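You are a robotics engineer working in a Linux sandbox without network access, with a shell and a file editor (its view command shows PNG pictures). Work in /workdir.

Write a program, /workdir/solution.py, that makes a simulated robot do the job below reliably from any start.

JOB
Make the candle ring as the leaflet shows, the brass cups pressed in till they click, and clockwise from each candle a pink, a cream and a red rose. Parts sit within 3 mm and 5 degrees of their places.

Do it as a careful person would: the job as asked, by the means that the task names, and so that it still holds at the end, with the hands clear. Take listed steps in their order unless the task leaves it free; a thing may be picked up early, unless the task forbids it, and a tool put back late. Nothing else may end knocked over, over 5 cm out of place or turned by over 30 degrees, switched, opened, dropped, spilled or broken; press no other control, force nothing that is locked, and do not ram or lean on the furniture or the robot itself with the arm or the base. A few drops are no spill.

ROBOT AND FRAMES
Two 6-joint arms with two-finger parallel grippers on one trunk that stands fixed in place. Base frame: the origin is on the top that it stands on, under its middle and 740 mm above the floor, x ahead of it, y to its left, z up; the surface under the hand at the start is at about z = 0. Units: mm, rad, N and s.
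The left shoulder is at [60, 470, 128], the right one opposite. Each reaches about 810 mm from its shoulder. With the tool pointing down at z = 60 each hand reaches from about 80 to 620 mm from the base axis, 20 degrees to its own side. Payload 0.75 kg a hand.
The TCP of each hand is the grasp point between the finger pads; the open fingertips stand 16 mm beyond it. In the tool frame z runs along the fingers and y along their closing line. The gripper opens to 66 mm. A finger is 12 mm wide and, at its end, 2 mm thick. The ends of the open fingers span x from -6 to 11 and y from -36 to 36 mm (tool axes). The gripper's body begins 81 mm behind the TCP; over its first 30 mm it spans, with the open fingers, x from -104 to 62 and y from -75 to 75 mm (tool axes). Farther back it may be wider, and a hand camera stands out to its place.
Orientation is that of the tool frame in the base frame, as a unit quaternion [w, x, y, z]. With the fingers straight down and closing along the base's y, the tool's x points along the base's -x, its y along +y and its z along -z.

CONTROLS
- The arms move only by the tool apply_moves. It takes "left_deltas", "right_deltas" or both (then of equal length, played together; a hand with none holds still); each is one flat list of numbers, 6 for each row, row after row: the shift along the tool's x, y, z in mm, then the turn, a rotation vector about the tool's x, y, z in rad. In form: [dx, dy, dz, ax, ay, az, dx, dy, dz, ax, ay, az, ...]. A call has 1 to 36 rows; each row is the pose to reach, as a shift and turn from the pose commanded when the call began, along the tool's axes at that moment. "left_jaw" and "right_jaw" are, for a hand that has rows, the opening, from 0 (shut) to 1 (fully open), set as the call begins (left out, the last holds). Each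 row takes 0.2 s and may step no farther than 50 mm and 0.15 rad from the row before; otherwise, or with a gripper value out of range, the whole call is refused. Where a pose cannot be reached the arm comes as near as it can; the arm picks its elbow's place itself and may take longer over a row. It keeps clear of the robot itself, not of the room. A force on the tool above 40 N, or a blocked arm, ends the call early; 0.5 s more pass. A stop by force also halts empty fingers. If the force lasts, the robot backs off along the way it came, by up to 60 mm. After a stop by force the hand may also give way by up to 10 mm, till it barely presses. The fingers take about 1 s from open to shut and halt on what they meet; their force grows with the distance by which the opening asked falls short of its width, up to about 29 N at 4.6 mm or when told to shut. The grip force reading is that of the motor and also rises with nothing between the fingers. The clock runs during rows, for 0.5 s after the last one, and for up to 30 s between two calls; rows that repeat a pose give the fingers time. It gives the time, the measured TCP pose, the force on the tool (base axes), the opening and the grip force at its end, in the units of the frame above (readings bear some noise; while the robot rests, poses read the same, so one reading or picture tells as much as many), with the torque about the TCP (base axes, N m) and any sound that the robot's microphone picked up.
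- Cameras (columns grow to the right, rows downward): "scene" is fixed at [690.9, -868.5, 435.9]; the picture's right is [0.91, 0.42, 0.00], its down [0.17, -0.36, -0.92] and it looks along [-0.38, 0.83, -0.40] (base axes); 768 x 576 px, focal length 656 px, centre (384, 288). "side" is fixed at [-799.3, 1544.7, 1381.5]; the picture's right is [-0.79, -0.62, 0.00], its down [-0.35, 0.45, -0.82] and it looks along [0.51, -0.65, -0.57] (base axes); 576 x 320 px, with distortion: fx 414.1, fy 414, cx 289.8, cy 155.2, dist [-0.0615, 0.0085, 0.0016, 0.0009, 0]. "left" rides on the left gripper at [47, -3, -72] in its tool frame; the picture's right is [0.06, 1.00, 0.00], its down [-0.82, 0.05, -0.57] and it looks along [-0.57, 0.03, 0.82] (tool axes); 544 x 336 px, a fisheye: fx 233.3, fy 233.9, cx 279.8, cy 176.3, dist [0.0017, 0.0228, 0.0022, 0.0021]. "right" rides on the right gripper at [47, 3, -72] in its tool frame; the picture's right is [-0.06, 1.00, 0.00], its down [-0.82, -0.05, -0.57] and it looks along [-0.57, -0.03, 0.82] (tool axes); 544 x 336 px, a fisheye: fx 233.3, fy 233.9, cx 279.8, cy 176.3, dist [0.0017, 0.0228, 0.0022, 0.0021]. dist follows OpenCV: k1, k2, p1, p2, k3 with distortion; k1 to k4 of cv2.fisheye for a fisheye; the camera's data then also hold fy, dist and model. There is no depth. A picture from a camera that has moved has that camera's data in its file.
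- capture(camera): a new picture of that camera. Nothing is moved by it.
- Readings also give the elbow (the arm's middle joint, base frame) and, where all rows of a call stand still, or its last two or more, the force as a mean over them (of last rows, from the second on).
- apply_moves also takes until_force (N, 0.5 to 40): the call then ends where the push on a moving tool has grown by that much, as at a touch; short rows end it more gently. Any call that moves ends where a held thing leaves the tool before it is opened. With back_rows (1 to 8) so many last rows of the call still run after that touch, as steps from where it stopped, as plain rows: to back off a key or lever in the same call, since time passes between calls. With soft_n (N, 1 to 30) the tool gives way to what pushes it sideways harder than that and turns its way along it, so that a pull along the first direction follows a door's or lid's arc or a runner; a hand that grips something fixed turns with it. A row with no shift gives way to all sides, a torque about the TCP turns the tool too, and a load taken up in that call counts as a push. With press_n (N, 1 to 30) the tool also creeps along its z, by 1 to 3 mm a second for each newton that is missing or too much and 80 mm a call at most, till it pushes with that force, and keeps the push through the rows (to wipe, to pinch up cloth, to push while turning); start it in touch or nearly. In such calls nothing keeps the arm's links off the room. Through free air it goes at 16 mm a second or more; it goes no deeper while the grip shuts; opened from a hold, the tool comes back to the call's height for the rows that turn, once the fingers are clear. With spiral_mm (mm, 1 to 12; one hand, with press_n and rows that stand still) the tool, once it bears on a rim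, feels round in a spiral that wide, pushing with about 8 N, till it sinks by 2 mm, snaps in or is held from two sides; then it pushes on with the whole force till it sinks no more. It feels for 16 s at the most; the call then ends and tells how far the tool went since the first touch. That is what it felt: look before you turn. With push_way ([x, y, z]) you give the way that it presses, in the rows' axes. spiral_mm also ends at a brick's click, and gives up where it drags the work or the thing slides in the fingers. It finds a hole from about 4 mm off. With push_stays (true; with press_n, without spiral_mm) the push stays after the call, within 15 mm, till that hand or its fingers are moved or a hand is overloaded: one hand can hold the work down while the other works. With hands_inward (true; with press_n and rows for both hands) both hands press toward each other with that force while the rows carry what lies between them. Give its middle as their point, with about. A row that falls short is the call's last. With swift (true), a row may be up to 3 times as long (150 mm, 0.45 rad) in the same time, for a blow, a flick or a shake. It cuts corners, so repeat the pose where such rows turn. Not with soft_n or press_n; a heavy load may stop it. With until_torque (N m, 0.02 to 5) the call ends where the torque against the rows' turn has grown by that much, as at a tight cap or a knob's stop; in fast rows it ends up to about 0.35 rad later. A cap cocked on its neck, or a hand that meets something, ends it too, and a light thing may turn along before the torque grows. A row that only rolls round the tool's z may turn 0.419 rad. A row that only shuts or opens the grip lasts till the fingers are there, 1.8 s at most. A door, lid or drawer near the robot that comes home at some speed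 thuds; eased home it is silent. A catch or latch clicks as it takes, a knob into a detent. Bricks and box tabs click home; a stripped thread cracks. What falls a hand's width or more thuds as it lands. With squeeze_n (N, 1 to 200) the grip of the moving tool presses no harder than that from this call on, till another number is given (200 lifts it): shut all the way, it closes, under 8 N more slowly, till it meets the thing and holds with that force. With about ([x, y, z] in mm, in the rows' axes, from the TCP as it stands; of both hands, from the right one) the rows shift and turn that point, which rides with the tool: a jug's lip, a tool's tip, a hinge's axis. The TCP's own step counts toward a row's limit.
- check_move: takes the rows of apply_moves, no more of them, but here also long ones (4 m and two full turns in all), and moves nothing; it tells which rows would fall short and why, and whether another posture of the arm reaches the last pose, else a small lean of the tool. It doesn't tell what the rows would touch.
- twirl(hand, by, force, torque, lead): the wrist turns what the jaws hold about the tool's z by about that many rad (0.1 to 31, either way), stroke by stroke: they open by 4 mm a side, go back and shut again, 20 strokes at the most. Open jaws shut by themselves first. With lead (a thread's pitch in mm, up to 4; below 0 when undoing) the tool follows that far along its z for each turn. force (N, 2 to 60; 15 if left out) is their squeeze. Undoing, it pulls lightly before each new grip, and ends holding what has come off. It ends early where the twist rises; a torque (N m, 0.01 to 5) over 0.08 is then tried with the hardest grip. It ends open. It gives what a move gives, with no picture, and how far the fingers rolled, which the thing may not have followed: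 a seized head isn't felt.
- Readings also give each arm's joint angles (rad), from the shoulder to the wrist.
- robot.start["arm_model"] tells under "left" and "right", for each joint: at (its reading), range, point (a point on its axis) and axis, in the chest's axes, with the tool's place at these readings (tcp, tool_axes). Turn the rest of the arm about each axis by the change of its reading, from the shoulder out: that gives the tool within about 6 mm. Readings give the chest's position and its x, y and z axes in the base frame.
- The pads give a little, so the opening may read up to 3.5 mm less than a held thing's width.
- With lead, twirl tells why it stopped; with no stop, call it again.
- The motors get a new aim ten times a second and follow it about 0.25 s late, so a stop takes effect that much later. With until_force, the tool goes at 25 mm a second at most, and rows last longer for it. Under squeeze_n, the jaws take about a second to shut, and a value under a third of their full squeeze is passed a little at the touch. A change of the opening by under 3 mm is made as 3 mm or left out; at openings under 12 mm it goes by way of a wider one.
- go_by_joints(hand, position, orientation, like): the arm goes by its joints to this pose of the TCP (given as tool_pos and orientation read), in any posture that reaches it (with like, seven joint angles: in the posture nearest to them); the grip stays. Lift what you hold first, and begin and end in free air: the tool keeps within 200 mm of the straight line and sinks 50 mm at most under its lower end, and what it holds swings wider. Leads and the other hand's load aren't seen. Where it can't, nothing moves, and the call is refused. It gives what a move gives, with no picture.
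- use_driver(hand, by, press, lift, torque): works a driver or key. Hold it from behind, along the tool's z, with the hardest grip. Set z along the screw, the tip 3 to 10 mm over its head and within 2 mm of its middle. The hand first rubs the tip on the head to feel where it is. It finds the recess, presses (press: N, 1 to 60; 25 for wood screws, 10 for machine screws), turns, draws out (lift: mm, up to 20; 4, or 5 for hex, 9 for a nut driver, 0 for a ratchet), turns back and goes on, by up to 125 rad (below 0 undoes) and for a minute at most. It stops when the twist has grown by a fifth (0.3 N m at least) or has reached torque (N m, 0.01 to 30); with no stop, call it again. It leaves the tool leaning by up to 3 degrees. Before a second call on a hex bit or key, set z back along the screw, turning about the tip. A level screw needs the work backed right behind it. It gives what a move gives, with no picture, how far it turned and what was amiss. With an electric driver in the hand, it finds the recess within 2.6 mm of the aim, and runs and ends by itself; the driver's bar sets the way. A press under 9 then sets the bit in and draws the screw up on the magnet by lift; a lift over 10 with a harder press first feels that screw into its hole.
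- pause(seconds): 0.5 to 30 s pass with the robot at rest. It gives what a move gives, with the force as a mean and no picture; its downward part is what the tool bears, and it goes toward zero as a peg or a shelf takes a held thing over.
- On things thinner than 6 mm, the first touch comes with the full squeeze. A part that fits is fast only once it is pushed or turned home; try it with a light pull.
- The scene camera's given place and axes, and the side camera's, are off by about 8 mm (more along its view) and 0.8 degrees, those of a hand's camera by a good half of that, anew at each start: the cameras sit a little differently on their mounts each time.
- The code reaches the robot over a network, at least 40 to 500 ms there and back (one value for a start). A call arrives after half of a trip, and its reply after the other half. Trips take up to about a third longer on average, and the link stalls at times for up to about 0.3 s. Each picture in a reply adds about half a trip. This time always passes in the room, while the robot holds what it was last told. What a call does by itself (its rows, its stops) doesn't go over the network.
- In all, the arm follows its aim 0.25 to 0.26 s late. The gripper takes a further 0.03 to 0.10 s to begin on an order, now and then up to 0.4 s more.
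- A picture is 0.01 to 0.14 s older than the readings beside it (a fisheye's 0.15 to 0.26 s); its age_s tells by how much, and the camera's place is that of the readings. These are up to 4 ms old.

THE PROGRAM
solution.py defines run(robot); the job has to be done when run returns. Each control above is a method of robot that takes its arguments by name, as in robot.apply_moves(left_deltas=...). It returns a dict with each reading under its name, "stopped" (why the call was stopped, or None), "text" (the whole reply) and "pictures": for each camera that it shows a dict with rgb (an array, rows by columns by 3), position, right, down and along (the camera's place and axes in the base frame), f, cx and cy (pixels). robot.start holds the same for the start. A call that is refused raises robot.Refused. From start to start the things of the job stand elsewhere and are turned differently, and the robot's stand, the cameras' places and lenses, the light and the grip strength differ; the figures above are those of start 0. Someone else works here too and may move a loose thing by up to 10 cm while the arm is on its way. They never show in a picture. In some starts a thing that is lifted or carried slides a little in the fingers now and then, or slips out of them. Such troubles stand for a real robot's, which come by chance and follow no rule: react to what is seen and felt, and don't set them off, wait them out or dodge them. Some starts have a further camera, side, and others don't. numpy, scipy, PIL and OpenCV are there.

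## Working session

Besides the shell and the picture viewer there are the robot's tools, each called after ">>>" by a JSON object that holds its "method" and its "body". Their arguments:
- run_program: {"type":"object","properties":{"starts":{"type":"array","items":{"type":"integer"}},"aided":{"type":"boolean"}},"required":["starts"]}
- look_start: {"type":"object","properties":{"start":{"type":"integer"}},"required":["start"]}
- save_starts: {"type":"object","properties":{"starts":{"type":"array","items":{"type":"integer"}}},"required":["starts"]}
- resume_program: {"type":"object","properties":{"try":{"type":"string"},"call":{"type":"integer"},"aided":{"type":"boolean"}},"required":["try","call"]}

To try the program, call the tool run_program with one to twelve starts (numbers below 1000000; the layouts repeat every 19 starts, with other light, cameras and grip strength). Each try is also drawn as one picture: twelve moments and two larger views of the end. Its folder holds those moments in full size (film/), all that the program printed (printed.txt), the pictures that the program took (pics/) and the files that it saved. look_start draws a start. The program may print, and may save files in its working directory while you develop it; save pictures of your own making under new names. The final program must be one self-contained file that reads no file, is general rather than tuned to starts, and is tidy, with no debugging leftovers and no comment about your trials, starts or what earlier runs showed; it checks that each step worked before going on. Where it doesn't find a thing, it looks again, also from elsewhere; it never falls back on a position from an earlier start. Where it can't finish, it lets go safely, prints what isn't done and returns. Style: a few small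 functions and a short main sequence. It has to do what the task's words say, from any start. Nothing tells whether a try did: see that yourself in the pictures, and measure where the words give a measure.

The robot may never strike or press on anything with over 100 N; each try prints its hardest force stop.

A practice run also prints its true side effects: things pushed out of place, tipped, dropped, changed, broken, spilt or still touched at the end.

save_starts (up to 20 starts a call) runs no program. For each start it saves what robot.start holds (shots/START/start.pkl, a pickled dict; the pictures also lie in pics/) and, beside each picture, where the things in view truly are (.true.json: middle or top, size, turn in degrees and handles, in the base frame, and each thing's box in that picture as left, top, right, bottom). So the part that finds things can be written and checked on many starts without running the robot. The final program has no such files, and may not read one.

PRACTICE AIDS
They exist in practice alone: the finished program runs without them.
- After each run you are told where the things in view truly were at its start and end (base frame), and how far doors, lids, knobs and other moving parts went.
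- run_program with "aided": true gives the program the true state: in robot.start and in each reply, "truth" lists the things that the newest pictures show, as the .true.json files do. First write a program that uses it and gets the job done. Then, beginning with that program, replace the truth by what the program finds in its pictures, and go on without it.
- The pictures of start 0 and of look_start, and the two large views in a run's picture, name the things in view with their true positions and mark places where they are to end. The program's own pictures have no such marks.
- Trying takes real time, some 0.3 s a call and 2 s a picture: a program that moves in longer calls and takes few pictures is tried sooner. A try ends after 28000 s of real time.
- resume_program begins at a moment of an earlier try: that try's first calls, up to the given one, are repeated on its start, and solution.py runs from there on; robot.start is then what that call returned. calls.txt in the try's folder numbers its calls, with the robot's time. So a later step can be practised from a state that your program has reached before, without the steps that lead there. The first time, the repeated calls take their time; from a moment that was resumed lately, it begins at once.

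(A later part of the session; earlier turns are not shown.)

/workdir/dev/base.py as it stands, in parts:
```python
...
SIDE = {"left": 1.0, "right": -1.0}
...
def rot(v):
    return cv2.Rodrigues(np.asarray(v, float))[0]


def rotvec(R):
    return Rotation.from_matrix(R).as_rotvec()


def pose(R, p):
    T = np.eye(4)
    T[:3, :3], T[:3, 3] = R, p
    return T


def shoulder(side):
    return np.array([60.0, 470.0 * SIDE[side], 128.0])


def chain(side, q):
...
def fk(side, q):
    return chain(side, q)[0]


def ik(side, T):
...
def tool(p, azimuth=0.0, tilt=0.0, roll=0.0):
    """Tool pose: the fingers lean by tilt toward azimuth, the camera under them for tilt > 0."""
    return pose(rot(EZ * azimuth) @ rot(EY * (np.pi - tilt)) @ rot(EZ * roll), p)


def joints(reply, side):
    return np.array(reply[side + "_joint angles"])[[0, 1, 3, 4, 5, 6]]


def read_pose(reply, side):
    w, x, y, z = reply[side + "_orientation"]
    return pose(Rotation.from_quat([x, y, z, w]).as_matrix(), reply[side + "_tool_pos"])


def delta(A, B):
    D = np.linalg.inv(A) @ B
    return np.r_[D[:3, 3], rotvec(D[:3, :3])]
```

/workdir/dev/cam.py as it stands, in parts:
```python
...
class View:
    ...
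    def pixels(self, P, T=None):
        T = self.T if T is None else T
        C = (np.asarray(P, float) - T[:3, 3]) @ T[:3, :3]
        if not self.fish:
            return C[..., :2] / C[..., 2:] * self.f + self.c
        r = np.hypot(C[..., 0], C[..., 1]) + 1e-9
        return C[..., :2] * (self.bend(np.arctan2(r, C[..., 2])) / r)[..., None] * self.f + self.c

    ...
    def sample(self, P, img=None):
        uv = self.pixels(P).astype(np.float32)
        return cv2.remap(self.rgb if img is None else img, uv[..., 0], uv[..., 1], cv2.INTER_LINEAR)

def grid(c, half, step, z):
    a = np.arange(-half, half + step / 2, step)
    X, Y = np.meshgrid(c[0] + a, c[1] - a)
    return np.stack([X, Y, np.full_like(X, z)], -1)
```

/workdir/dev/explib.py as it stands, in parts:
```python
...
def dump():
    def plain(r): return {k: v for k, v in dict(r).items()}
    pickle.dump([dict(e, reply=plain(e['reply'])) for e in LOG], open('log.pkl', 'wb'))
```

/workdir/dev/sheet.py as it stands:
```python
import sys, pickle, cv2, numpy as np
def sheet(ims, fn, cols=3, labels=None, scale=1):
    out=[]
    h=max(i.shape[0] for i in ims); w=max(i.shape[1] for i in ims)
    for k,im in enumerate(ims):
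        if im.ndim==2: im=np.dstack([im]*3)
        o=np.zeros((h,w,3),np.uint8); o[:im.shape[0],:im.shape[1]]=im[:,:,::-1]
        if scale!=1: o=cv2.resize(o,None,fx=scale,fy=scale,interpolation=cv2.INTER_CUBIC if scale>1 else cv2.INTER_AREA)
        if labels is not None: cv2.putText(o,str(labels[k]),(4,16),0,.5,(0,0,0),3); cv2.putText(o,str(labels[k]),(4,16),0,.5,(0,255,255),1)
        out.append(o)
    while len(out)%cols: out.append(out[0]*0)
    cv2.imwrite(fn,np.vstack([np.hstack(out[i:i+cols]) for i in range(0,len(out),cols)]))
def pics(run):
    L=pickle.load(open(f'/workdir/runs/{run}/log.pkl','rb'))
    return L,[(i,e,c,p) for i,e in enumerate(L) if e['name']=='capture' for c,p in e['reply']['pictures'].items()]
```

View /workdir/v/a.png

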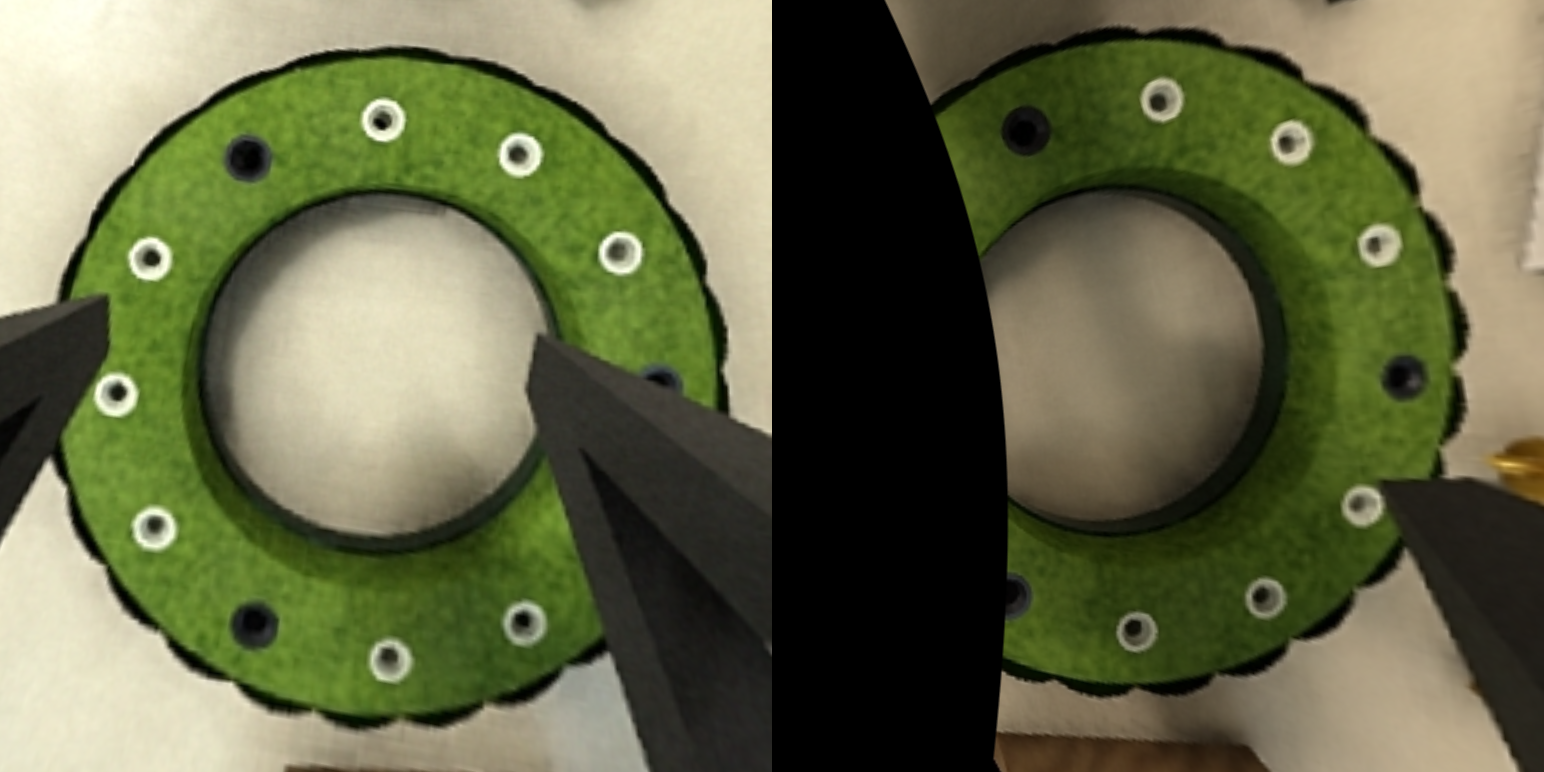

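```bash
cd /workdir; cat > dev/holes.py <<'EOF'
from cam import *
from scipy.optimize import least_squares
from scipy import ndimage
RING_R, RING_TOP = 95.0, 36.0
def hole_xy(ring, k):
    a = ring[2] - np.asarray(k) * np.pi / 6
    return np.stack([ring[0] + RING_R * np.cos(a), ring[1] + RING_R * np.sin(a), RING_TOP + 0 * a], -1)
def mossness(rgb):
    r, g, b = np.moveaxis(rgb.astype(np.float32), -1, 0)
    return np.clip(((g - b) / (g + b + 12) - .2) / .2, 0, 1) * np.clip(((g - r) / (g + r + 12) - .0) / .05, 0, 1)
def band(r0, r1):
    n = int(r1) + 1
    d = np.hypot(*np.mgrid[-n:n + 1, -n:n + 1])
    k = ((d >= r0) & (d <= r1)).astype(np.float32)
    return k / k.sum()
def spots(view, c, half):
    G = grid(c, half, 1.0, RING_TOP)
    im = view.sample(G)
    m = mossness(im)
    s = cv2.filter2D(m, -1, band(10, 14)) - cv2.filter2D(m, -1, band(0, 7))
    pk = (s > .6) & (s == ndimage.maximum_filter(s, 15))
    return G[pk]
def refine(view, p, dark):
    feat = view.rgb[..., 1].astype(np.float32) - view.rgb[..., 2]
    a = np.arange(40) * np.pi / 20
    D = np.c_[np.cos(a), np.sin(a), 0 * a]
    r0 = 8.0 if dark else 7.4
    rs = np.arange(r0 - 3.5, r0 + 3.6, .1)
    for _ in range(3):
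        S = view.sample(p + D[:, None] * rs[None, :, None], feat)
        lo, hi = np.median(S[:, :10]), S[:, -14:].mean(1)
        ok = hi > lo + .45 * (np.median(hi) - lo)
        level = lo + .5 * (np.median(hi) - lo)
        r = rs[0] + .1 * np.clip((level - S) / (np.median(hi) - lo) * 2 + .5, 0, 1).sum(1)
        A = np.c_[D[:, :2], np.ones(40), np.cos(2 * a), np.sin(2 * a)]
        w = ok * 1.0
        if w.sum() < 20: return None
        for _ in range(4):
            x = np.linalg.lstsq(A * w[:, None], r * w, rcond=None)[0]
            e = r - A @ x
            w = ok / np.sqrt(1 + (e / .3) ** 2)
        p = p + [x[0], x[1], 0]
    if (ok & (abs(e) < .6)).sum() < 32: return None
    return p, x[2]
def pnp(view, X, uv, T):
    def mk(x): return T @ pose(rot(x[3:]), x[:3])
    s = least_squares(lambda x: np.r_[(view.pixels(X, mk(x)) - uv).ravel(), x[:3] / 100, x[3:]], np.zeros(6), x_scale=[1, 1, 1, .01, .01, .01])
    return mk(s.x), np.sqrt(np.mean(s.fun[:-6] ** 2))
def detect(view, ring):
    P = spots(view, ring, 150)
    if len(P) < 4: return None
    H = hole_xy(ring, np.arange(12))
    best = None
    for p in P:
        for h in H:
            if np.linalg.norm(p - h) < 35:
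                d = np.linalg.norm((P - (p - h))[:, None] - H[None], axis=2)
                sc = np.exp(-(d.min(1) / 10) ** 2).sum()
                if best is None or sc > best[0]: best = sc, d
    if best is None: return None
    d = best[1]; ok = d.min(1) < 18
    if ok.sum() < 4: return None
    view.T, e = pnp(view, H[d.argmin(1)[ok]], view.pixels(P[ok]), view.T)
    K, uv, rad = [], [], []
    for k in range(12):
        o = refine(view, H[k], k % 4 == 0)
        if o is not None and np.linalg.norm(o[0] - H[k]) < 3:
            K.append(k); uv.append(view.pixels(o[0])); rad.append(o[1])
    if len(K) < 4: return None
    view.T, e = pnp(view, H[K], np.array(uv), view.T)
    return np.array(K), np.array(uv), e, rad
EOF
cat > dev/a2.py <<'EOF'
import sys; sys.path.insert(0,'/workdir/dev')
from sheet import *
from holes import *
for run in sys.argv[1:]:
    L,P=pics(run)
    t=[t for t in L[0]['reply']['truth'] if t['name']=='moss ring'][0]
    ring=np.array([*t['centre'][:2],np.radians(t['yaw']+90)])
    out=[]
    for i,e,c,p in P:
        if c=='scene': continue
        v=View(p); o=detect(v,ring)
        if o is None: print(i,'none'); continue
        Tr=read_pose(L[i-1]['reply'],c)
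        out.append(dict(i=i,side=c,K=o[0],uv=o[1],pic={k:x for k,x in p.items()},q=joints(L[i-1]['reply'],c),read=Tr,T=v.T,ring=ring,cmd=L[i-1]['cmd'][c],prev=L[i-2]['cmd'][c]))
        if i%6==0: print(i,c,len(o[0]),'%.2f'%o[2],np.round(v.T[:3,3]-v.read[:3,3],1),np.round(np.degrees(rotvec(v.T[:3,:3]@v.read[:3,:3].T)),2),np.round(np.mean(o[3]),2))
    pickle.dump(out,open(f'/workdir/dev/cal_{run}.pkl','wb'))
EOF
python3 dev/a2.py 003_start0 003_start9
```

```text
6 right 10 0.06 [2.4 3.8 0.7] [-0.63  0.56 -0.47] 7.7
12 right 12 0.06 [2.5 2.2 0.9] [-0.22  0.73 -0.54] 7.58
30 right 10 0.08 [4.8 0.4 0.8] [-0.09  0.14 -0.77] 7.59
36 right 8 0.07 [ 2.8  6.  -0.9] [-0.69  0.13 -1.13] 7.71
48 right 9 0.12 [ 2.3  5.2 -0.7] [-0.57  0.33 -0.95] 7.79
66 right 10 0.08 [-5.3 -1.8 -2.5] [-0.37 -0.35 -0.94] 7.8
72 right 7 0.05 [-4.4  0.1  0.1] [-0.97 -0.14 -0.93] 7.59
102 right 10 0.07 [ 2.2 -5.1  0.3] [-0.35 -0.34 -0.81] 7.66
114 left 7 0.12 [-5.8 -2.3 -1.4] [-1.9  -2.21  1.74] 7.72
132 left 9 0.12 [-8.8 -2.8 -1.3] [ 0.33 -0.8   2.73] 7.69
138 left 12 0.09 [-1.  -3.4 -1. ] [-1.59 -1.2   2.65] 7.61
168 left 12 0.07 [-5.9 -8.  -0.2] [-2.61 -1.18  1.54] 7.57
174 left 11 0.12 [-4.5 -9.9  0.3] [-2.06 -1.16  1.91] 7.55
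192 left 8 0.08 [-1.5 -2.2  0. ] [-1.55 -1.75  2.37] 7.65
6 right 9 0.07 [-3.   3.2  4. ] [ 0.14 -0.93  0.91] 7.58
12 right 12 0.05 [-1.3  1.4  3.1] [ 0.3  -0.56  0.99] 7.57
30 right 10 0.09 [1.  2.4 2.8] [ 0.04 -0.39  1.  ] 7.56
36 right 9 0.07 [-2.8  4.1  2. ] [0.2  0.27 0.83] 7.69
48 right 9 0.13 [-2.6  3.7  1.7] [0.22 0.13 0.93] 7.78
66 right 10 0.14 [-4.6 -3.9  0.3] [-0.01 -0.34  0.88] 7.71
72 right 7 0.07 [-4.6 -2.6  0.9] [-0.12 -0.15  0.98] 7.56
102 right 10 0.07 [ 2.7 -1.8  1.2] [ 0.12 -0.27  1.06] 7.65
114 left 7 0.13 [-3.2 -3.8  0.3] [-0.73 -1.45 -0.69] 7.93
132 left 9 0.11 [-4.6 -0.6 -2.1] [-0.42 -1.89  0.46] 7.91
138 left 10 0.07 [-2.2 -5.9  1.3] [-0.15 -1.65  0.15] 7.76
168 left 12 0.09 [-8.6 -7.2 -1.4] [-0.55 -1.79 -0.61] 7.66
174 left 11 0.10 [-6.4 -9.2  0.1] [-0.43 -1.52 -0.45] 7.77
192 left 8 0.08 [-1.9 -5.2  2.2] [-0.09 -1.72 -0.06] 7.82/workdir/dev/holes.py:34: RuntimeWarning: invalid value encountered in divide
  r = rs[0] + .1 * np.clip((level - S) / (np.median(hi) - lo) * 2 + .5, 0, 1).sum(1)
/workdir/dev/holes.py:34: RuntimeWarning: divide by zero encountered in divide
  r = rs[0] + .1 * np.clip((level - S) / (np.median(hi) - lo) * 2 + .5, 0, 1).sum(1)
```

```bash
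cd /workdir; cat > dev/fit1.py <<'EOF'
import sys,pickle; sys.path.insert(0,'/workdir/dev')
from holes import *
np.set_printoptions(precision=2,suppress=True,linewidth=160)
def gravity(side,q):
    T,ax,pt=chain(side,q)
    ms=[(1,.79,(pt[1]*.3+pt[2]*.7)),(2,.75,(pt[2]*.45+pt[3]*.55)),(4,.1,pt[4]+T[:3,2]*40),(5,.6,(T@[-12,0,-105,1])[:3])]
    tau=np.zeros(6)
    for last,m,p in ms:
        for j in range(last+1): tau[j]+=ax[j]@np.cross((p-pt[j])/1000,[0,0,-9.81*m])
    return tau
def load(run,side):
    D=[d for d in pickle.load(open(f'/workdir/dev/cal_{run}.pkl','rb')) if d['side']==side and len(d['K'])>=6]
    for d in D: d['v']=View(d['pic'])
    Ms=[np.linalg.inv(d['read'])@d['v'].read for d in D]
    M=pose(Rotation.from_matrix([m[:3,:3] for m in Ms]).mean().as_matrix(),np.mean([m[:3,3] for m in Ms],0))
    for d in D:
        d['qr']=ik(side,d['v'].read@np.linalg.inv(M)); d['tau']=gravity(side,d['qr'])
        d['dir']=np.sign(ik(side,d['cmd'])-ik(side,d['prev'])); d['lag']=ik(side,d['cmd'])-d['qr']
    return D,M
SZ=dict(off=6,mount=6,sag=6,play=6,dir=6,base=6,gain=6,R=1,sin=6,cos=6)
def fit(D,M,side,terms,w=.05):
    def un(x):
        o={k:np.zeros(n) for k,n in SZ.items()};i=0
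        for t in terms: o[t]=x[i:i+SZ[t]]; i+=SZ[t]
        return o
    def cam(o,d):
        q=d['qr']+np.radians(o['off']+o['sag']*d['tau']+o['play']*np.tanh(d['tau']/w)+o['dir']*d['dir']+o['gain']*d['qr']+o['sin']*np.sin(d['qr'])+o['cos']*np.cos(d['qr']))
        B=pose(np.eye(3),shoulder(side))
        return B@pose(rot(np.radians(o['base'][3:])),o['base'][:3])@np.linalg.inv(B)@fk(side,q)@M@pose(rot(np.radians(o['mount'][3:])),o['mount'][:3])
    def X(o,d):
        H=hole_xy(d['ring'],d['K']); c=np.r_[d['ring'][:2],36]
        return c+(H-c)*(1+o['R'][0]/95)
    def res(x):
        o=un(x)
        return np.concatenate([(d['v'].pixels(X(o,d),cam(o,d))-d['uv']).ravel() for d in D]+[x*.05])
    s=least_squares(res,np.zeros(sum(SZ[t] for t in terms)))
    o=un(s.x)
    e=np.sqrt(np.mean(s.fun[:-len(s.x)]**2))
    return o,e,[cam(o,d) for d in D]
if __name__=='__main__':
  for run in sys.argv[1:]:
    for side in SIDE:
        D,M=load(run,side); print(run,side,len(D),M[:3,3],np.round(M[:3,:3].T.ravel(),4).tolist())
        for terms in (['off','mount'],['off','mount','sag'],['off','mount','sag','play'],['off','mount','sag','dir'],['off','mount','sag','base'],['off','mount','sag','gain'],['off','mount','sag','play','dir','base','gain','R']):
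            o,e,C=fit(D,M,side,terms)
            print('  ',terms,'%.2f'%e)
        for t in terms: print('      ',t,o[t])
EOF
python3 dev/fit1.py 003_start0 003_start9
```

```text
003_start0 left 45 [ 47.65  -2.93 -70.95] [0.0607, 0.9982, -0.0001, -0.8165, 0.0496, -0.5752, -0.5741, 0.035, 0.818]
   ['off', 'mount'] 0.60
   ['off', 'mount', 'sag'] 0.49
   ['off', 'mount', 'sag', 'play'] 0.48
   ['off', 'mount', 'sag', 'dir'] 0.48
   ['off', 'mount', 'sag', 'base'] 0.19
   ['off', 'mount', 'sag', 'gain'] 0.43
   ['off', 'mount', 'sag', 'play', 'dir', 'base', 'gain', 'R'] 0.19
       off [ 0.11 -0.16 -0.04 -0.84 -1.57 -0.08]
       mount [ 3.54 -1.32  1.47 -0.58  1.46 -2.49]
       sag [-0.    0.05 -0.02  0.08  0.12  0.11]
       play [ 0.   -0.16 -0.04  0.01 -0.02 -0.08]
       dir [-0.    0.   -0.01 -0.   -0.    0.01]
       base [-6.13 -0.83 -0.44  0.04 -0.08 -0.11]
       gain [ 0.1  -0.09  0.05  0.03  0.02 -0.  ]
       R [0.13]
003_start0 right 45 [ 47.6    2.9  -71.91] [-0.0591, 0.9983, 0.0003, -0.8166, -0.0482, -0.5751, -0.5741, -0.0342, 0.818]
   ['off', 'mount'] 0.23
   ['off', 'mount', 'sag'] 0.20
   ['off', 'mount', 'sag', 'play'] 0.20
   ['off', 'mount', 'sag', 'dir'] 0.20
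   ['off', 'mount', 'sag', 'base'] 0.15
   ['off', 'mount', 'sag', 'gain'] 0.18
   ['off', 'mount', 'sag', 'play', 'dir', 'base', 'gain', 'R'] 0.14
       off [ 0.08  0.31 -0.03 -0.32  0.01  0.61]
       mount [ 0.31 -3.67 -3.47 -0.07 -0.42  0.15]
       sag [-0.   -0.02  0.03  0.24  0.07 -0.22]
       play [ 0.    0.31 -0.03 -0.    0.02  0.09]
       dir [ 0.01  0.   -0.01  0.   -0.    0.  ]
       base [ 0.93 -0.47  0.39  0.23 -0.35  0.09]
       gain [-0.06  0.09  0.07  0.07  0.05  0.  ]
       R [-0.04]
003_start9 left 45 [ 47.59  -2.92 -71.09] [0.0604, 0.9982, -0.0001, -0.817, 0.0493, -0.5746, -0.5735, 0.0348, 0.8184]
   ['off', 'mount'] 0.39
   ['off', 'mount', 'sag'] 0.35
   ['off', 'mount', 'sag', 'play'] 0.34
   ['off', 'mount', 'sag', 'dir'] 0.34
   ['off', 'mount', 'sag', 'base'] 0.18
   ['off', 'mount', 'sag', 'gain'] 0.33
   ['off', 'mount', 'sag', 'play', 'dir', 'base', 'gain', 'R'] 0.17
       off [ 0.11 -0.03  0.02 -0.86 -1.49 -0.38]
       mount [ 1.06  2.02 -0.14  0.07  0.12 -0.53]
       sag [ 0.    0.05 -0.04 -0.22  0.02 -0.  ]
       play [ 0.   -0.03  0.02  0.01 -0.01  0.04]
       dir [ 0.   -0.   -0.01 -0.01  0.01  0.02]
       base [-4.9  -0.62 -0.39  0.12 -0.33 -0.13]
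       gain [ 0.03 -0.14  0.07 -0.04 -0.01 -0.01]
       R [0.19]
003_start9 right 45 [ 47.56   2.88 -71.8 ] [-0.0596, 0.9982, 0.0, -0.8168, -0.0487, -0.5749, -0.5738, -0.0343, 0.8182]
   ['off', 'mount'] 0.32
   ['off', 'mount', 'sag'] 0.27
   ['off', 'mount', 'sag', 'play'] 0.26
   ['off', 'mount', 'sag', 'dir'] 0.26
   ['off', 'mount', 'sag', 'base'] 0.17
   ['off', 'mount', 'sag', 'gain'] 0.25
   ['off', 'mount', 'sag', 'play', 'dir', 'base', 'gain', 'R'] 0.15
       off [ 0.09  0.16 -0.18 -0.25  0.07 -0.97]
       mount [-1.17 -2.41 -2.78  0.06 -0.15 -0.1 ]
       sag [ 0.    0.01  0.02  0.25  0.12 -0.39]
       play [ 0.    0.16 -0.18 -0.   -0.02  0.07]
       dir [ 0.   -0.   -0.01 -0.01 -0.   -0.01]
       base [-2.48 -0.26 -1.02  0.21  0.13  0.08]
       gain [-0.14 -0.23 -0.12  0.08 -0.03 -0.  ]
       R [-0.2]
```

```bash
cd /workdir; cat > dev/fit2.py <<'EOF'
from fit1 import *
SIG=np.r_[np.radians([.7,.7,.7,1.2,1.5,2]),np.radians([1e-3,.08,.08,.2,.2,.2]),[3,3,3],np.radians([.4]*3),[4,2,1],np.radians([.25]*3)]
def tcp(side,x,d):
    B=pose(np.eye(3),shoulder(side))
    return B@pose(rot(x[21:24]),x[18:21])@np.linalg.inv(B)@fk(side,d['qr']+x[:6]+x[6:12]*d['tau'])
def cam(side,x,d,M): return tcp(side,x,d)@M@pose(rot(x[15:18]),x[12:15])
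def solve(side,D,M):
    def res(u):
        return np.concatenate([(d['v'].pixels(hole_xy(d['ring'],d['K']),cam(side,u*SIG,d,M))-d['uv']).ravel()/.25 for d in D]+[u])
    return least_squares(res,np.zeros(24),method='lm').x*SIG
rng=np.random.default_rng(0)
for run in sys.argv[1:]:
    for side in SIDE:
        D,M=load(run,side)
        xa=solve(side,D,M); print(run,side,'off',np.degrees(xa[:6]),'sag',np.degrees(xa[6:12]),'mount',xa[12:15],np.degrees(xa[15:18]),'base',xa[18:21],np.degrees(xa[21:]))
        for n in (6,10,16):
            E=[]
            for rep in range(4):
                x=solve(side,[D[i] for i in rng.choice(len(D),n,replace=False)],M)
                E+=[delta(cam(side,x,d,M),cam(side,xa,d,M)) for d in D]
            E=np.array(E); print('   ',n,np.sqrt((E[:,:3]**2).sum(1).mean()).round(2),np.degrees(np.sqrt((E[:,3:]**2).sum(1).mean())).round(2))
        lag=np.array([d['lag'] for d in D]);dr=np.array([d['dir'] for d in D])
        print('   band',np.array([(np.median(lag[dr[:,j]>0,j])-np.median(lag[dr[:,j]<0,j]))/2 for j in range(6)])*1000, 'sd',np.array([lag[dr[:,j]>0,j].std() for j in range(6)])*1000)
EOF
cd dev; python3 fit2.py 003_start0 003_start9
```

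```text
003_start0 left off [ 0.28 -0.07 -0.15 -0.84 -1.58  2.6 ] sag [ 0.    0.01  0.    0.12  0.05 -0.05] mount [ 5.77 -1.07  1.67] [-0.57 -0.09 -0.29] base [-6.33 -0.68 -0.33] [ 0.04 -0.07 -0.04]
    6 0.61 0.11
    10 0.47 0.09
    16 0.3 0.06
   band [ 1.41 12.74  5.98  1.45  3.89  4.32] sd [3.26 4.3  4.93 3.53 4.7  5.4 ]
003_start0 right off [ 0.08  0.33  0.22 -0.32  0.11  0.93] sag [ 0.   -0.    0.01  0.04  0.06  0.04] mount [ 0.   -3.64 -3.75] [-0.08 -0.23 -0.12] base [ 1.17  0.02 -0.23] [ 0.15 -0.3   0.01]
    6 0.42 0.09
    10 0.48 0.09
    16 0.22 0.04
   band [ 0.72 16.24  7.18 -0.04  3.25  2.96] sd [1.97 5.1  4.14 6.72 6.47 5.48]
003_start9 left off [ 0.24  0.03  0.1  -0.86 -1.54  0.09] sag [ 0.    0.01  0.   -0.04  0.02 -0.01] mount [ 1.47  2.01 -0.08] [ 0.05 -0.16 -0.14] base [-4.61 -1.15 -0.71] [ 0.11 -0.33 -0.03]
    6 0.51 0.09
    10 0.46 0.09
    16 0.39 0.07
   band [ 0.87 15.    6.52  0.45  2.98  3.68] sd [ 3.13 11.29  5.79  4.48 10.17  5.45]
003_start9 right off [ 0.04  0.18 -0.77 -0.25  0.17 -0.94] sag [ 0.   -0.01  0.07  0.12 -0.11  0.02] mount [-1.15 -2.49 -2.94] [ 0.07 -0.14 -0.12] base [-2.37 -0.18 -1.19] [0.12 0.18 0.  ]
    6 0.46 0.1
    10 0.53 0.1
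    16 0.36 0.06
   band [ 0.45 12.02  6.41 -0.17  3.52  4.61] sd [2.47 6.   4.44 5.44 7.92 5.28]
```

```bash
cd /workdir
cat > dev/plan_survey.py <<'EOF'
from fit1 import *
import pickle
SIG=np.r_[np.radians([.7,.7,.7,1.2,1.5,2]),np.radians([1e-3,.08,.08,.2,.2,.2]),[3,3,3],np.radians([.4]*3),[4,2,1],np.radians([.25]*3)]
side='left'
D,M=load('003_start0',side); v=D[0]['v']
def tcp(x,q):
    B=pose(np.eye(3),shoulder(side))
    return B@pose(rot(x[21:24]),x[18:21])@np.linalg.inv(B)@fk(side,q+x[:6]+x[6:12]*gravity(side,q))
def cam(x,q): return tcp(x,q)@M@pose(rot(x[15:18]),x[12:15])
def free(uv):
    u,w=uv[...,0],uv[...,1]
    return (np.hypot(u-280,w-176)<255)&(u>5)&(u<539)&(w>4)&(w<331)&((w<125+.3*np.maximum(abs(u-275)-95,0))|(abs(u-275)<65))
def body(T):
    P = np.array([[x, y, z] for x in (-104, 62) for y in (-75, 75) for z in (-81, -130)] + [[0, 36, 16], [0, -36, 16]])
    return P @ T[:3, :3].T + T[:3, 3]
def safe(q):
    B = body(fk(side, q))
    return B[:, 2].min() > 150 and (B[:, 0] - 0.5 * np.minimum(B[:, 2], 300)).max() < 440 and B[:, 0].min() > 30
rng=np.random.default_rng(0)
rings=[np.array([355,-5,0.]),np.array([300,-60,0.]),np.array([355,90,0.])]
G=np.array([[x,y,22] for x in range(0,541,45) for y in range(-120,621,45) if np.hypot(x-60,y-470)>120 and np.hypot(x,y)>60],float)
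C=[]
while len(C)<700:
    c=(rng.integers(12,48)*10,rng.integers(-6,50)*10,rng.integers(17,32)*10,rng.integers(-31,32)/10,rng.integers(-6,7)/10)
    q=ik(side,tool(c[:3],c[3],c[4]))
    if q is None or abs(q[3])>1.1 or not .5<q[4]<2.05 or abs(q[5])>2.2 or not safe(q): continue
    if np.linalg.norm(chain(side,q)[2][3]-shoulder(side))>570: continue
    T=cam(np.zeros(24),q); Is=[]
    Ts=[cam(np.eye(24)[i]*SIG*.01,q) for i in range(24)]
    for r in rings:
        H=hole_xy(r,np.arange(12)); uv=v.pixels(H,T); ok=free(uv)&((T[2,3]-36)/np.linalg.norm(H-T[:3,3],axis=1)>.55)&(np.linalg.norm(H-T[:3,3],axis=1)<450)
        J=np.array([(v.pixels(H[ok],t)-uv[ok]).ravel()/.01/.25 for t in Ts]).T
        Is.append(J.T@J if ok.sum()>=6 else np.zeros((24,24)))
    d=np.linalg.norm(G-T[:3,3],axis=1)
    C.append((c,Is,free(v.pixels(G,T))&(d<480)&((T[2,3]-22)/d>.6)))
W=[]
for _ in range(400):
    if rng.random()<.5: T=tool([rng.uniform(250,470),rng.uniform(-130,130),90],rng.uniform(-2,0),rng.uniform(.3,.7))
    elif rng.random()<.6: T=tool([rng.uniform(50,500),rng.uniform(0,500),30],rng.uniform(-3,3),0)
    else: T=tool([330,0,230],-1.57+rng.uniform(-1,1),.8,rng.uniform(-1.6,1.6))
    q=ik(side,T)
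    if q is None or len(W)>80: continue
    T0=cam(np.zeros(24),q)@pose(np.eye(3),[0,0,110])
    W.append(np.array([delta(T0,cam(np.eye(24)[i]*SIG*.01,q)@pose(np.eye(3),[0,0,110]))[:3]/.01 for i in range(24)]).T)
Q=sum(w.T@w for w in W)/len(W)
def cost(S):
    e=np.mean([np.sqrt(np.trace(Q@np.linalg.inv(np.eye(24)+sum(C[i][1][r] for i in S)))) for r in range(3)])
    n=sum(C[i][2]*1 for i in S)
    return e+3*np.mean(np.maximum(3-n,0)**2),e,np.bincount(n)
S=list(rng.choice(len(C),11))
for it in range(4):
    for k in range(len(S)):
        S[k]=min(range(len(C)),key=lambda i:cost(S[:k]+[i]+S[k+1:])[0])
print(cost(S))
S.sort(key=lambda i:ik(side,tool(C[i][0][:3],*C[i][0][3:]))[5])
for i in S: print(tuple(float(x) for x in C[i][0]),ik(side,tool(C[i][0][:3],*C[i][0][3:])),[int(I.any()) for I in C[i][1]])
qs=[ik(side,tool(C[i][0][:3],*C[i][0][3:])) for i in S]
print([all(safe(a+(b-a)*k) for k in np.linspace(0,1,10)) for a,b in zip(qs,qs[1:])])
EOF
cd dev; time python3 plan_survey.py
```

```text
(np.float64(0.9643251818724841), np.float64(0.6902135067455806), array([ 0,  1, 14, 68, 58, 27, 20,  9]))
(320.0, 410.0, 280.0, -2.7, -0.5) [ 0.53 -0.52  1.97 -0.41  1.41 -2.17] [0, 0, 0]
(340.0, 460.0, 220.0, -1.9, -0.3) [ 0.25 -0.29  1.94 -0.3   1.48 -1.63] [0, 0, 0]
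(300.0, 160.0, 260.0, -2.2, 0.3) [ 0.76  0.07  1.41  0.3   1.62 -1.42] [1, 1, 1]
(230.0, 480.0, 250.0, -1.7, -0.6) [ 0.58 -0.58  2.14 -0.55  1.83 -1.2 ] [0, 0, 0]
(170.0, 50.0, 250.0, -1.9, -0.2) [ 1.36  0.41  0.93 -0.11  1.97 -0.57] [1, 1, 1]
(320.0, 40.0, 190.0, -1.2, 0.1) [ 1.02  0.45  1.07  0.02  1.53 -0.18] [1, 1, 1]
(250.0, 110.0, 260.0, -1.2, 0.1) [ 1.08  0.1   1.34  0.01  1.6  -0.12] [1, 1, 1]
(330.0, 120.0, 230.0, -0.7, -0.1) [0.9  0.37 1.05 0.02 1.81 0.21] [1, 1, 1]
(190.0, 90.0, 220.0, -0.5, -0.4) [1.13 0.36 1.15 0.25 1.95 0.68] [1, 1, 1]
(390.0, 420.0, 300.0, 0.8, -0.1) [ 0.1  -0.02  1.36  0.08  1.87  0.92] [0, 0, 0]
(200.0, 70.0, 220.0, 0.7, -0.3) [1.1  0.16 1.42 0.29 1.49 1.78] [1, 1, 1]
[True, True, True, True, True, True, True, True, True, True]
real	0m16.131s
user	0m15.836s
sys	0m0.097s
```

```bash
cd /workdir/dev; cat > m0_head.py <<'EOF'
import cv2
import numpy as np
from scipy import ndimage
from scipy.optimize import least_squares
from scipy.spatial.transform import Rotation

EX, EY, EZ = np.eye(3)
inv = np.linalg.inv
norm = np.linalg.norm


def unit(v):
    return np.asarray(v, float) / norm(v)


def rot(v):
    return cv2.Rodrigues(np.asarray(v, float))[0]


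def rotvec(R):
    return Rotation.from_matrix(R).as_rotvec()


def pose(R, p):
    T = np.eye(4)
    T[:3, :3], T[:3, 3] = R, p
    return T


def motion(d):
    return pose(rot(d[3:]), d[:3])


def delta(A, B):
    D = inv(A) @ B
    return np.r_[D[:3, 3], rotvec(D[:3, :3])]


def shifted(T, v):
    return pose(T[:3, :3], T[:3, 3] + v)


def carry(T, points):
    return np.asarray(points, float) @ T[:3, :3].T + T[:3, 3]


def tool(p, azimuth=0.0, tilt=0.0, roll=0.0):
    """Tool pose whose fingers lean by tilt toward azimuth, the camera under them."""
    return pose(rot(EZ * azimuth) @ rot(EY * (np.pi - tilt)) @ rot(EZ * roll), p)


SIDE = {"left": 1.0, "right": -1.0}
JOINT_LOW = np.array([-2.9, -1.7, 0.1, -2.9, 0.15, -2.9])
JOINT_HIGH = np.array([2.9, 1.17, 3.0, 2.9, 2.14, 2.9])
UPPER_ARM, FOREARM, HAND = np.array([59.55, 0.0, 300.0]), 300.0, 199.7


def shoulder(side):
    return np.array([60.0, 470.0 * SIDE[side], 128.0])


def chain(side, q):
    """Tool pose, joint axes and the points shoulder, elbow and wrist."""
    s = -SIDE[side]
    R1 = rot(EZ * s * q[0])
    R2 = R1 @ rot(EY * q[1])
    R3 = R2 @ rot(EY * q[2])
    R4 = R3 @ rot(EZ * s * q[3])
    R5 = R4 @ rot(EY * q[4])
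    R6 = R5 @ rot(EZ * s * q[5])
    elbow = shoulder(side) + R2 @ UPPER_ARM
    wrist = elbow + R3[:, 2] * FOREARM
    axes = np.array([s * EZ, R1[:, 1], R1[:, 1], s * R3[:, 2], R4[:, 1], s * R5[:, 2]])
    return pose(R6, wrist + R6[:, 2] * HAND), axes, np.array([shoulder(side), elbow, wrist])


def fk(side, q):
    return chain(side, q)[0]


def ik(side, T):
    s = -SIDE[side]
    w = T[:3, 3] - T[:3, 2] * HAND - shoulder(side)
    a, b, d = norm(UPPER_ARM), FOREARM, norm(w)
    yaw = np.arctan2(w[1], w[0])
    upper = np.arctan2(np.hypot(w[0], w[1]), w[2]) - np.arccos(np.clip((a * a + d * d - b * b) / (2 * a * d), -1, 1))
    fore = upper + np.pi - np.arccos(np.clip((a * a + b * b - d * d) / (2 * a * b), -1, 1))
    lean = upper - np.arctan2(UPPER_ARM[0], UPPER_ARM[2])
    M = (rot(EZ * yaw) @ rot(EY * fore)).T @ T[:3, :3]
    return np.array([s * yaw, lean, fore - lean, s * np.arctan2(M[1, 2], M[0, 2]),
                     np.arccos(np.clip(M[2, 2], -1, 1)), s * np.arctan2(M[2, 1], -M[2, 0])])


def reachable(side, T):
    q = ik(side, T)
    return q[2] > 0.45 and np.all(q > JOINT_LOW) and np.all(q < JOINT_HIGH)


class View:
    """A hand camera's picture, with the camera's true pose T."""

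    def __init__(self, picture):
        self.rgb = picture["rgb"]
        self.f = np.array([picture["f"], picture["fy"]])
        self.centre = np.array([picture["cx"], picture["cy"]])
        self.k = picture["dist"]
        U, _, V = np.linalg.svd(np.array([picture["right"], picture["down"], picture["along"]]).T)
        self.T = self.read = pose(U @ V, picture["position"])

    def bend(self, a):
        b = a * a
        return a * (1 + b * (self.k[0] + b * (self.k[1] + b * (self.k[2] + b * self.k[3]))))

    def pixels(self, points, T=None):
        T = self.T if T is None else T
        C = (points - T[:3, 3]) @ T[:3, :3]
        r = np.hypot(C[..., 0], C[..., 1]) + 1e-9
        return C[..., :2] * (self.bend(np.arctan2(r, C[..., 2])) / r)[..., None] * self.f + self.centre

    def rays(self, uv):
        m = (np.asarray(uv, float) - self.centre) / self.f
        r = np.hypot(m[..., 0], m[..., 1]) + 1e-9
        angles = np.linspace(0, 1.6, 800)
        a = np.interp(r, self.bend(angles), angles)
        return np.concatenate([m * (np.sin(a) / r)[..., None], np.cos(a)[..., None]], -1) @ self.T[:3, :3].T

    def sample(self, image, points):
        uv = self.pixels(points).astype(np.float32)
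        return cv2.remap(image, uv[..., 0], uv[..., 1], cv2.INTER_LINEAR)


def grid(centre, half, step, z):
    a = np.arange(-half, half + step / 2, step)
    X, Y = np.meshgrid(centre[0] + a, centre[1] - a)
    return np.stack([X, Y, np.full_like(X, z)], -1)
EOF
cat > m1_arm.py <<'EOF'


ERROR_SPREAD = np.r_[np.radians([.7, .7, .7, 1.2, 1.5, 2]), np.radians([.08, .08, .15, .15]),
                     4, 4, 4, np.radians([.4, .4, .4]), 5, 2, 1, np.radians([.25, .25, .25])]
FRICTION_BAND = np.array([.002, .018, .007, .002, .003, .004])


def gravity_load(side, q):
    """Torque of the arm's weight on the shoulder, elbow, forearm and wrist joints, in N m."""
    T, axes, (base, elbow, wrist) = chain(side, q)
    hand, fore = carry(T, [-12, 0, -110]), (elbow + wrist) / 2
    levers = [.8 * .7 * (elbow - base) + .75 * (fore - base) + .7 * (hand - base),
              .75 * (fore - elbow) + .7 * (hand - elbow), .7 * (hand - wrist), .7 * (hand - wrist)]
    return np.array([.00981 * (a[1] * d[0] - a[0] * d[1]) for a, d in zip(axes[1:5], levers)])


class Arm:
    """One arm, commanded in true poses."""

    def __init__(self, link, side):
        self.link, self.side = link, side
        self.error = np.zeros(len(ERROR_SPREAD))
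        self.band = FRICTION_BAND.copy()
        self.aim = self.reading()
        self.mount = inv(self.aim) @ View(link.last["pictures"][side]).read

    def reading(self):
        w, x, y, z = self.link.last[self.side + "_orientation"]
        return pose(Rotation.from_quat([x, y, z, w]).as_matrix(), self.link.last[self.side + "_tool_pos"])

    def joints(self):
        return ik(self.side, self.reading())

    def gap(self):
        return self.link.last[self.side + "_finger_gap"]

    def stand(self, error):
        centre = pose(np.eye(3), shoulder(self.side))
        return centre @ motion(error[16:22]) @ inv(centre)

    def bent(self, load, error):
        return error[:6] + np.r_[0, error[6:10] * load, 0]

    def true_pose(self, q):
        return self.stand(self.error) @ fk(self.side, q + self.bent(gravity_load(self.side, q), self.error))

    def joints_for(self, T):
        q = ik(self.side, inv(self.stand(self.error)) @ T)
        return q - self.bent(gravity_load(self.side, q), self.error)

    def here(self):
        return self.true_pose(self.joints())

    def locate(self, view, error):
        view.tool = self.stand(error) @ fk(self.side, view.q + self.bent(view.load, error))
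        view.T = view.tool @ self.mount @ motion(error[10:16])

    def look(self):
        view = View(self.link.call("capture", camera=self.side)["pictures"][self.side])
        view.arm, view.gap = self, self.gap()
        view.q = ik(self.side, view.read @ inv(self.mount))
        view.load = gravity_load(self.side, view.q)
        self.locate(view, self.error)
        return view

    def sync(self):
        """Give the arm an absolute aim, so that the commanded pose is known exactly."""
        self.aim = self.reading()
        x, y, z, w = Rotation.from_matrix(self.aim[:3, :3]).as_quat()
        self.link.call("go_by_joints", hand=self.side, position=self.aim[:3, 3].tolist(), orientation=[w, x, y, z],
                       like=self.link.last[self.side + "_joint angles"])

    def send(self, aims, jaw=None, **options):
        """Play joint aims as rows, split where a step would be too long."""
        rows = []
        for q in aims:
            A, B = rows[-1] if rows else self.aim, fk(self.side, q)
            d = delta(A, B)
            n = int(max(norm(d[:3]) / 48, norm(d[3:]) / .145)) + 1
            rows += [A @ motion(d * k / n) for k in range(1, n + 1)]
        if jaw is not None:
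            options[self.side + "_jaw"] = float(np.clip(jaw / 66, 0, 1))
        for k in range(0, len(rows), 36):
            part = rows[k:k + 36]
            options[self.side + "_deltas"] = np.concatenate([delta(self.aim, T) for T in part]).tolist()
            reply = self.link.call("apply_moves", **options)
            self.aim = part[-1]
            if reply["stopped"]:
                self.aim = self.reading()
                break
        return reply

    def follow(self, path, **options):
        """Run along a joint path, each joint's aim leading by its friction band."""
        path = np.array(path)
        lead = self.band * np.clip(np.diff(path, axis=0, prepend=[self.joints()]) / 3e-4, -1, 1)
        return self.send([*(path + lead), path[-1] + lead[-1], path[-1]], **options)

    def swing(self, T, **options):
        a, b = self.joints(), self.joints_for(T)
        n = int(max(np.abs(b - a).max() / .11, norm(T[:3, 3] - self.here()[:3, 3]) / 35)) + 2
        return self.follow([a + (b - a) * (1 - np.cos(np.pi * k / n)) / 2 for k in range(1, n + 1)], **options)

    def line(self, T, step=25, **options):
        A = self.here()
        d = delta(A, T)
        n = int(max(norm(d[:3]) / step, norm(d[3:]) / .1)) + 1
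        return self.follow([self.joints_for(A @ motion(d * k / n)) for k in range(1, n + 1)], **options)


class Link:
    """The robot, with its last readings kept."""

    def __init__(self, robot):
        self.robot, self.last = robot, robot.start

    def call(self, name, **arguments):
        reply = getattr(self.robot, name)(**arguments)
        if name != "capture":
            self.last = reply
        return reply
EOF
cat > m2_ring.py <<'EOF'


HOLE_CIRCLE, RING_TOP = 95.0, 36.0
SURVEY = [(340, 460, 220, -1.9, -.3), (320, 410, 280, -2.7, -.5), (230, 480, 250, -1.7, -.6), (300, 160, 260, -2.2, .3),
          (170, 50, 250, -1.9, -.2), (320, 40, 190, -1.2, .1), (400, 0, 200, -1.0, .45), (250, 110, 260, -1.2, .1),
          (330, 120, 230, -.7, -.1), (190, 90, 220, -.5, -.4), (200, 70, 220, .7, -.3), (390, 420, 300, .8, -.1)]


def hole_at(ring, k):
    """Hole k of a ring (x, y, turn), counted clockwise from a cup's hole."""
    a = ring[2] - np.asarray(k) * np.pi / 6
    return np.stack([ring[0] + HOLE_CIRCLE * np.cos(a), ring[1] + HOLE_CIRCLE * np.sin(a), RING_TOP + 0 * a], -1)


def ramp(x, low, high):
    return np.clip((x - low) / (high - low), 0, 1)


def mossness(rgb):
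    r, g, b = np.moveaxis(rgb.astype(np.float32), -1, 0)
    return ramp((g - b) / (g + b + 12), .2, .4) * ramp((g - r) / (g + r + 12), 0, .05)


def annulus(inner, outer):
    n = int(outer) + 1
    d = np.hypot(*np.mgrid[-n:n + 1, -n:n + 1])
    kernel = ((d >= inner) & (d <= outer)).astype(np.float32)
    return kernel / kernel.sum()


def spots_in_moss(view, centre, half):
    points = grid(centre, half, 1.0, RING_TOP)
    moss = view.sample(mossness(view.rgb), points)
    score = cv2.filter2D(moss, -1, annulus(10, 14)) - cv2.filter2D(moss, -1, annulus(0, 7))
    return points[(score > .6) & (score == ndimage.maximum_filter(score, 15))]


def rim_centre(view, p):
    """Middle of the hole's rim near p, or None."""
    green = view.rgb[..., 1].astype(np.float32) - view.rgb[..., 2]
    a = np.arange(40) * np.pi / 20
    spokes, radii = np.c_[np.cos(a), np.sin(a), 0 * a], np.arange(4.5, 11.3, .1)
    terms = np.c_[spokes[:, :2], np.ones(40), np.cos(2 * a), np.sin(2 * a)]
    for _ in range(3):
        S = view.sample(green, p + spokes[:, None] * radii[None, :, None])
        low, ends = np.median(S[:, :10]), S[:, -14:].mean(1)
        contrast = np.median(ends) - low
        seen = ends > low + .45 * contrast
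        if contrast < 10 or seen.sum() < 20:
            return None
        edge = radii[0] + .1 * (1 - ramp(S, low + .25 * contrast, low + .75 * contrast)).sum(1)
        weight = seen * 1.0
        for _ in range(4):
            fit = np.linalg.lstsq(terms * weight[:, None], edge * weight, rcond=None)[0]
            miss = edge - terms @ fit
            weight = seen / np.sqrt(1 + (miss / .3) ** 2)
        p = p + [fit[0], fit[1], 0]
    return p if (seen & (abs(miss) < .6)).sum() >= 32 and 6.5 < fit[2] < 9.5 else None


def sight_empty_ring(view):
    """Rough ring pose and the hole middles that one picture shows."""
    holes = [rim_centre(view, p) for p in spots_in_moss(view, (350, 0), 300)]
    holes = np.array([p for p in holes if p is not None])
    if len(holes) < 5:
        return None
    fit = least_squares(lambda c: norm(holes[:, :2] - c, axis=1) - HOLE_CIRCLE, holes[:, :2].mean(0), loss="cauchy", f_scale=3)
    holes = holes[abs(fit.fun) < 9]
    rim = holes[:, None] + np.array([[6, 0, 0], [0, 6, 0], [-6, 0, 0], [0, -6, 0]])
    dark = view.sample(view.rgb, rim)[..., 0].mean(1) < 1.1 * view.sample(view.rgb, 2 * rim - holes[:, None])[..., 0].mean(1)
    if len(holes) < 5 or not dark.any():
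        return None
    angles = np.arctan2(*(holes[:, :2] - fit.x).T[::-1])
    return np.r_[fit.x, np.angle(np.exp(3j * angles[dark]).sum()) / 3], holes


def calibrate(views):
    """Fit both arms' errors and the ring's pose to the holes seen; returns the ring's pose."""
    sights = [(view, *found) for view in views if (found := sight_empty_ring(view))]
    ring = np.median([rough for _, rough, _ in sights], axis=0)
    ring[2] = np.angle(sum(np.exp(3j * rough[2]) for _, rough, _ in sights)) / 3
    marks = []
    for view, rough, holes in sights:
        rough[2] += np.round((ring[2] - rough[2]) * 1.5 / np.pi) * np.pi / 1.5
        numbers = norm(holes[:, None] - hole_at(rough, np.arange(12)), axis=2).argmin(1)
        marks.append((view, numbers, view.pixels(holes)))
    arms, n = list({view.arm.side: view.arm for view in views}.values()), len(ERROR_SPREAD)

    def misses(x):
        for arm, scaled in zip(arms, x[3:].reshape(-1, n)):
            arm.error = scaled * ERROR_SPREAD
        for view, _, _ in marks:
            view.arm.locate(view, view.arm.error)
        off = np.concatenate([(view.pixels(hole_at(ring + x[:3] * [1, 1, .01], k)) - uv).ravel() for view, k, uv in marks])
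        return np.r_[off / .25 / (1 + off ** 2) ** .25, x[3:]]

    x = least_squares(misses, np.zeros(3 + n * len(arms)), method="lm").x
    print("calibration", len(marks), np.sqrt(np.mean(misses(x)[:-len(x) + 3] ** 2)) * .25)
    for view in views:
        view.arm.locate(view, view.arm.error)
    return ring + x[:3] * [1, 1, .01]


def park(arm):
    arm.swing(tool([300, 440 * SIDE[arm.side], 270]))


def survey(arm):
    views, s = [], SIDE[arm.side]
    for x, y, z, azimuth, tilt in SURVEY:
        arm.swing(tool([x, y * s, z], azimuth * s, tilt))
        views.append(arm.look())
    park(arm)
    return views
EOF
cat > x_log.py <<'EOF'


import pickle, time as _t
LOG = []
TAG = [None]
_call = Link.call
def _logged(self, name, **kw):
    t = _t.time()
    r = _call(self, name, **kw)
    LOG.append(dict(name=name, args=kw, reply=dict(r), tag=TAG[0], wall=_t.time() - t))
    if r.get('stopped'): print('STOP', len(LOG), TAG[0], r['stopped'])
    s = [l for l in r['text'].split('\n') if 'sound' in l or 'heard' in l]
    if s: print('SOUND', len(LOG), s)
    return r
Link.call = _logged
_look = Arm.look
def _logged_look(self):
    v = _look(self)
    LOG[-1]['gap'] = v.gap
    return v
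Arm.look = _logged_look
_init = Arm.__init__
ARMS = {}
def _logged_init(self, link, side):
    _init(self, link, side); ARMS[side] = self
Arm.__init__ = _logged_init
def dump(robot, **extra):
    pickle.dump(dict(log=LOG, start=dict(robot.start), arms={s: dict(error=a.error, mount=a.mount, aim=a.aim, band=a.band) for s, a in ARMS.items()}, **extra), open('log.pkl', 'wb'))
np.set_printoptions(precision=2, suppress=True, linewidth=170)
EOF
cat > e3.py <<'EOF'
def run(robot):
    link = Link(robot)
    left, right = Arm(link, 'left'), Arm(link, 'right')
    ring = None; moves = []
    try:
        for a in (left, right):
            park(a); a.sync(); print(LOG[-1]['reply']['text'][:200], delta(a.aim, a.reading()))
        TAG[0] = 'survey'
        views = survey(left) + survey(right)
        t = _t.time(); ring = calibrate(views); print(ring, _t.time() - t)
        truth = robot.start['truth']
        rng = np.random.default_rng(0)
        TAG[0] = 'move'
        for a in (left, right):
            s = SIDE[a.side]
            for c, az, tilt in (([400, -40 * s, 170], -1 * s, .5), ([250, 150 * s, 170], -.3 * s, .1)):
                a.swing(tool(c, az, tilt))
                for size in (15, 15, 4, 4, 1.5, 1.5):
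                    T = shifted(tool(c, az, tilt), rng.normal(size=3) * size)
                    out = []
                    for k in range(3):
                        q0 = a.joints(); a.line(T); moves.append((a.side, q0, a.joints_for(T), a.joints()))
                        out.append(a.here()[:3, 3] - T[:3, 3])
                    print(a.side, size, *out)
            park(a)
        TAG[0] = 'hull'
        right.swing(tool([300, -130, 280], 1.57, 0.75))
        for az in (-3.1, -2.36, -1.57, -.785, 0, .785, 1.57):
            left.swing(tool([300, 130, 200], az, 0), jaw=66 if az < -1 else 40)
            right.look(); LOG[-1]['other'] = left.here()
        park(left); park(right)
    finally:
        dump(robot, ring=ring, moves=moves)
EOF
cat m0_head.py m1_arm.py m2_ring.py x_log.py e3.py > ../solution.py; python3 -c "
exec(open('../solution.py').read())
for s in SURVEY: print(reachable('left',tool(s[:3],*s[3:])),end=' ')
for az in (-3.1,0,1.57): print(ik('left',tool([300,130,200],az,0)))
print(ik('right',tool([300,-130,280],1.57,.75)))"
```

```text
True True True True True True True True True True True True [ 0.96  0.19  1.41  0.    1.53 -2.14]
[ 0.96  0.19  1.41 -0.    1.53  0.96]
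[ 0.96  0.19  1.41 -0.    1.53  2.53]
[ 0.7  -0.15  1.74  0.62  1.09 -1.03]
```

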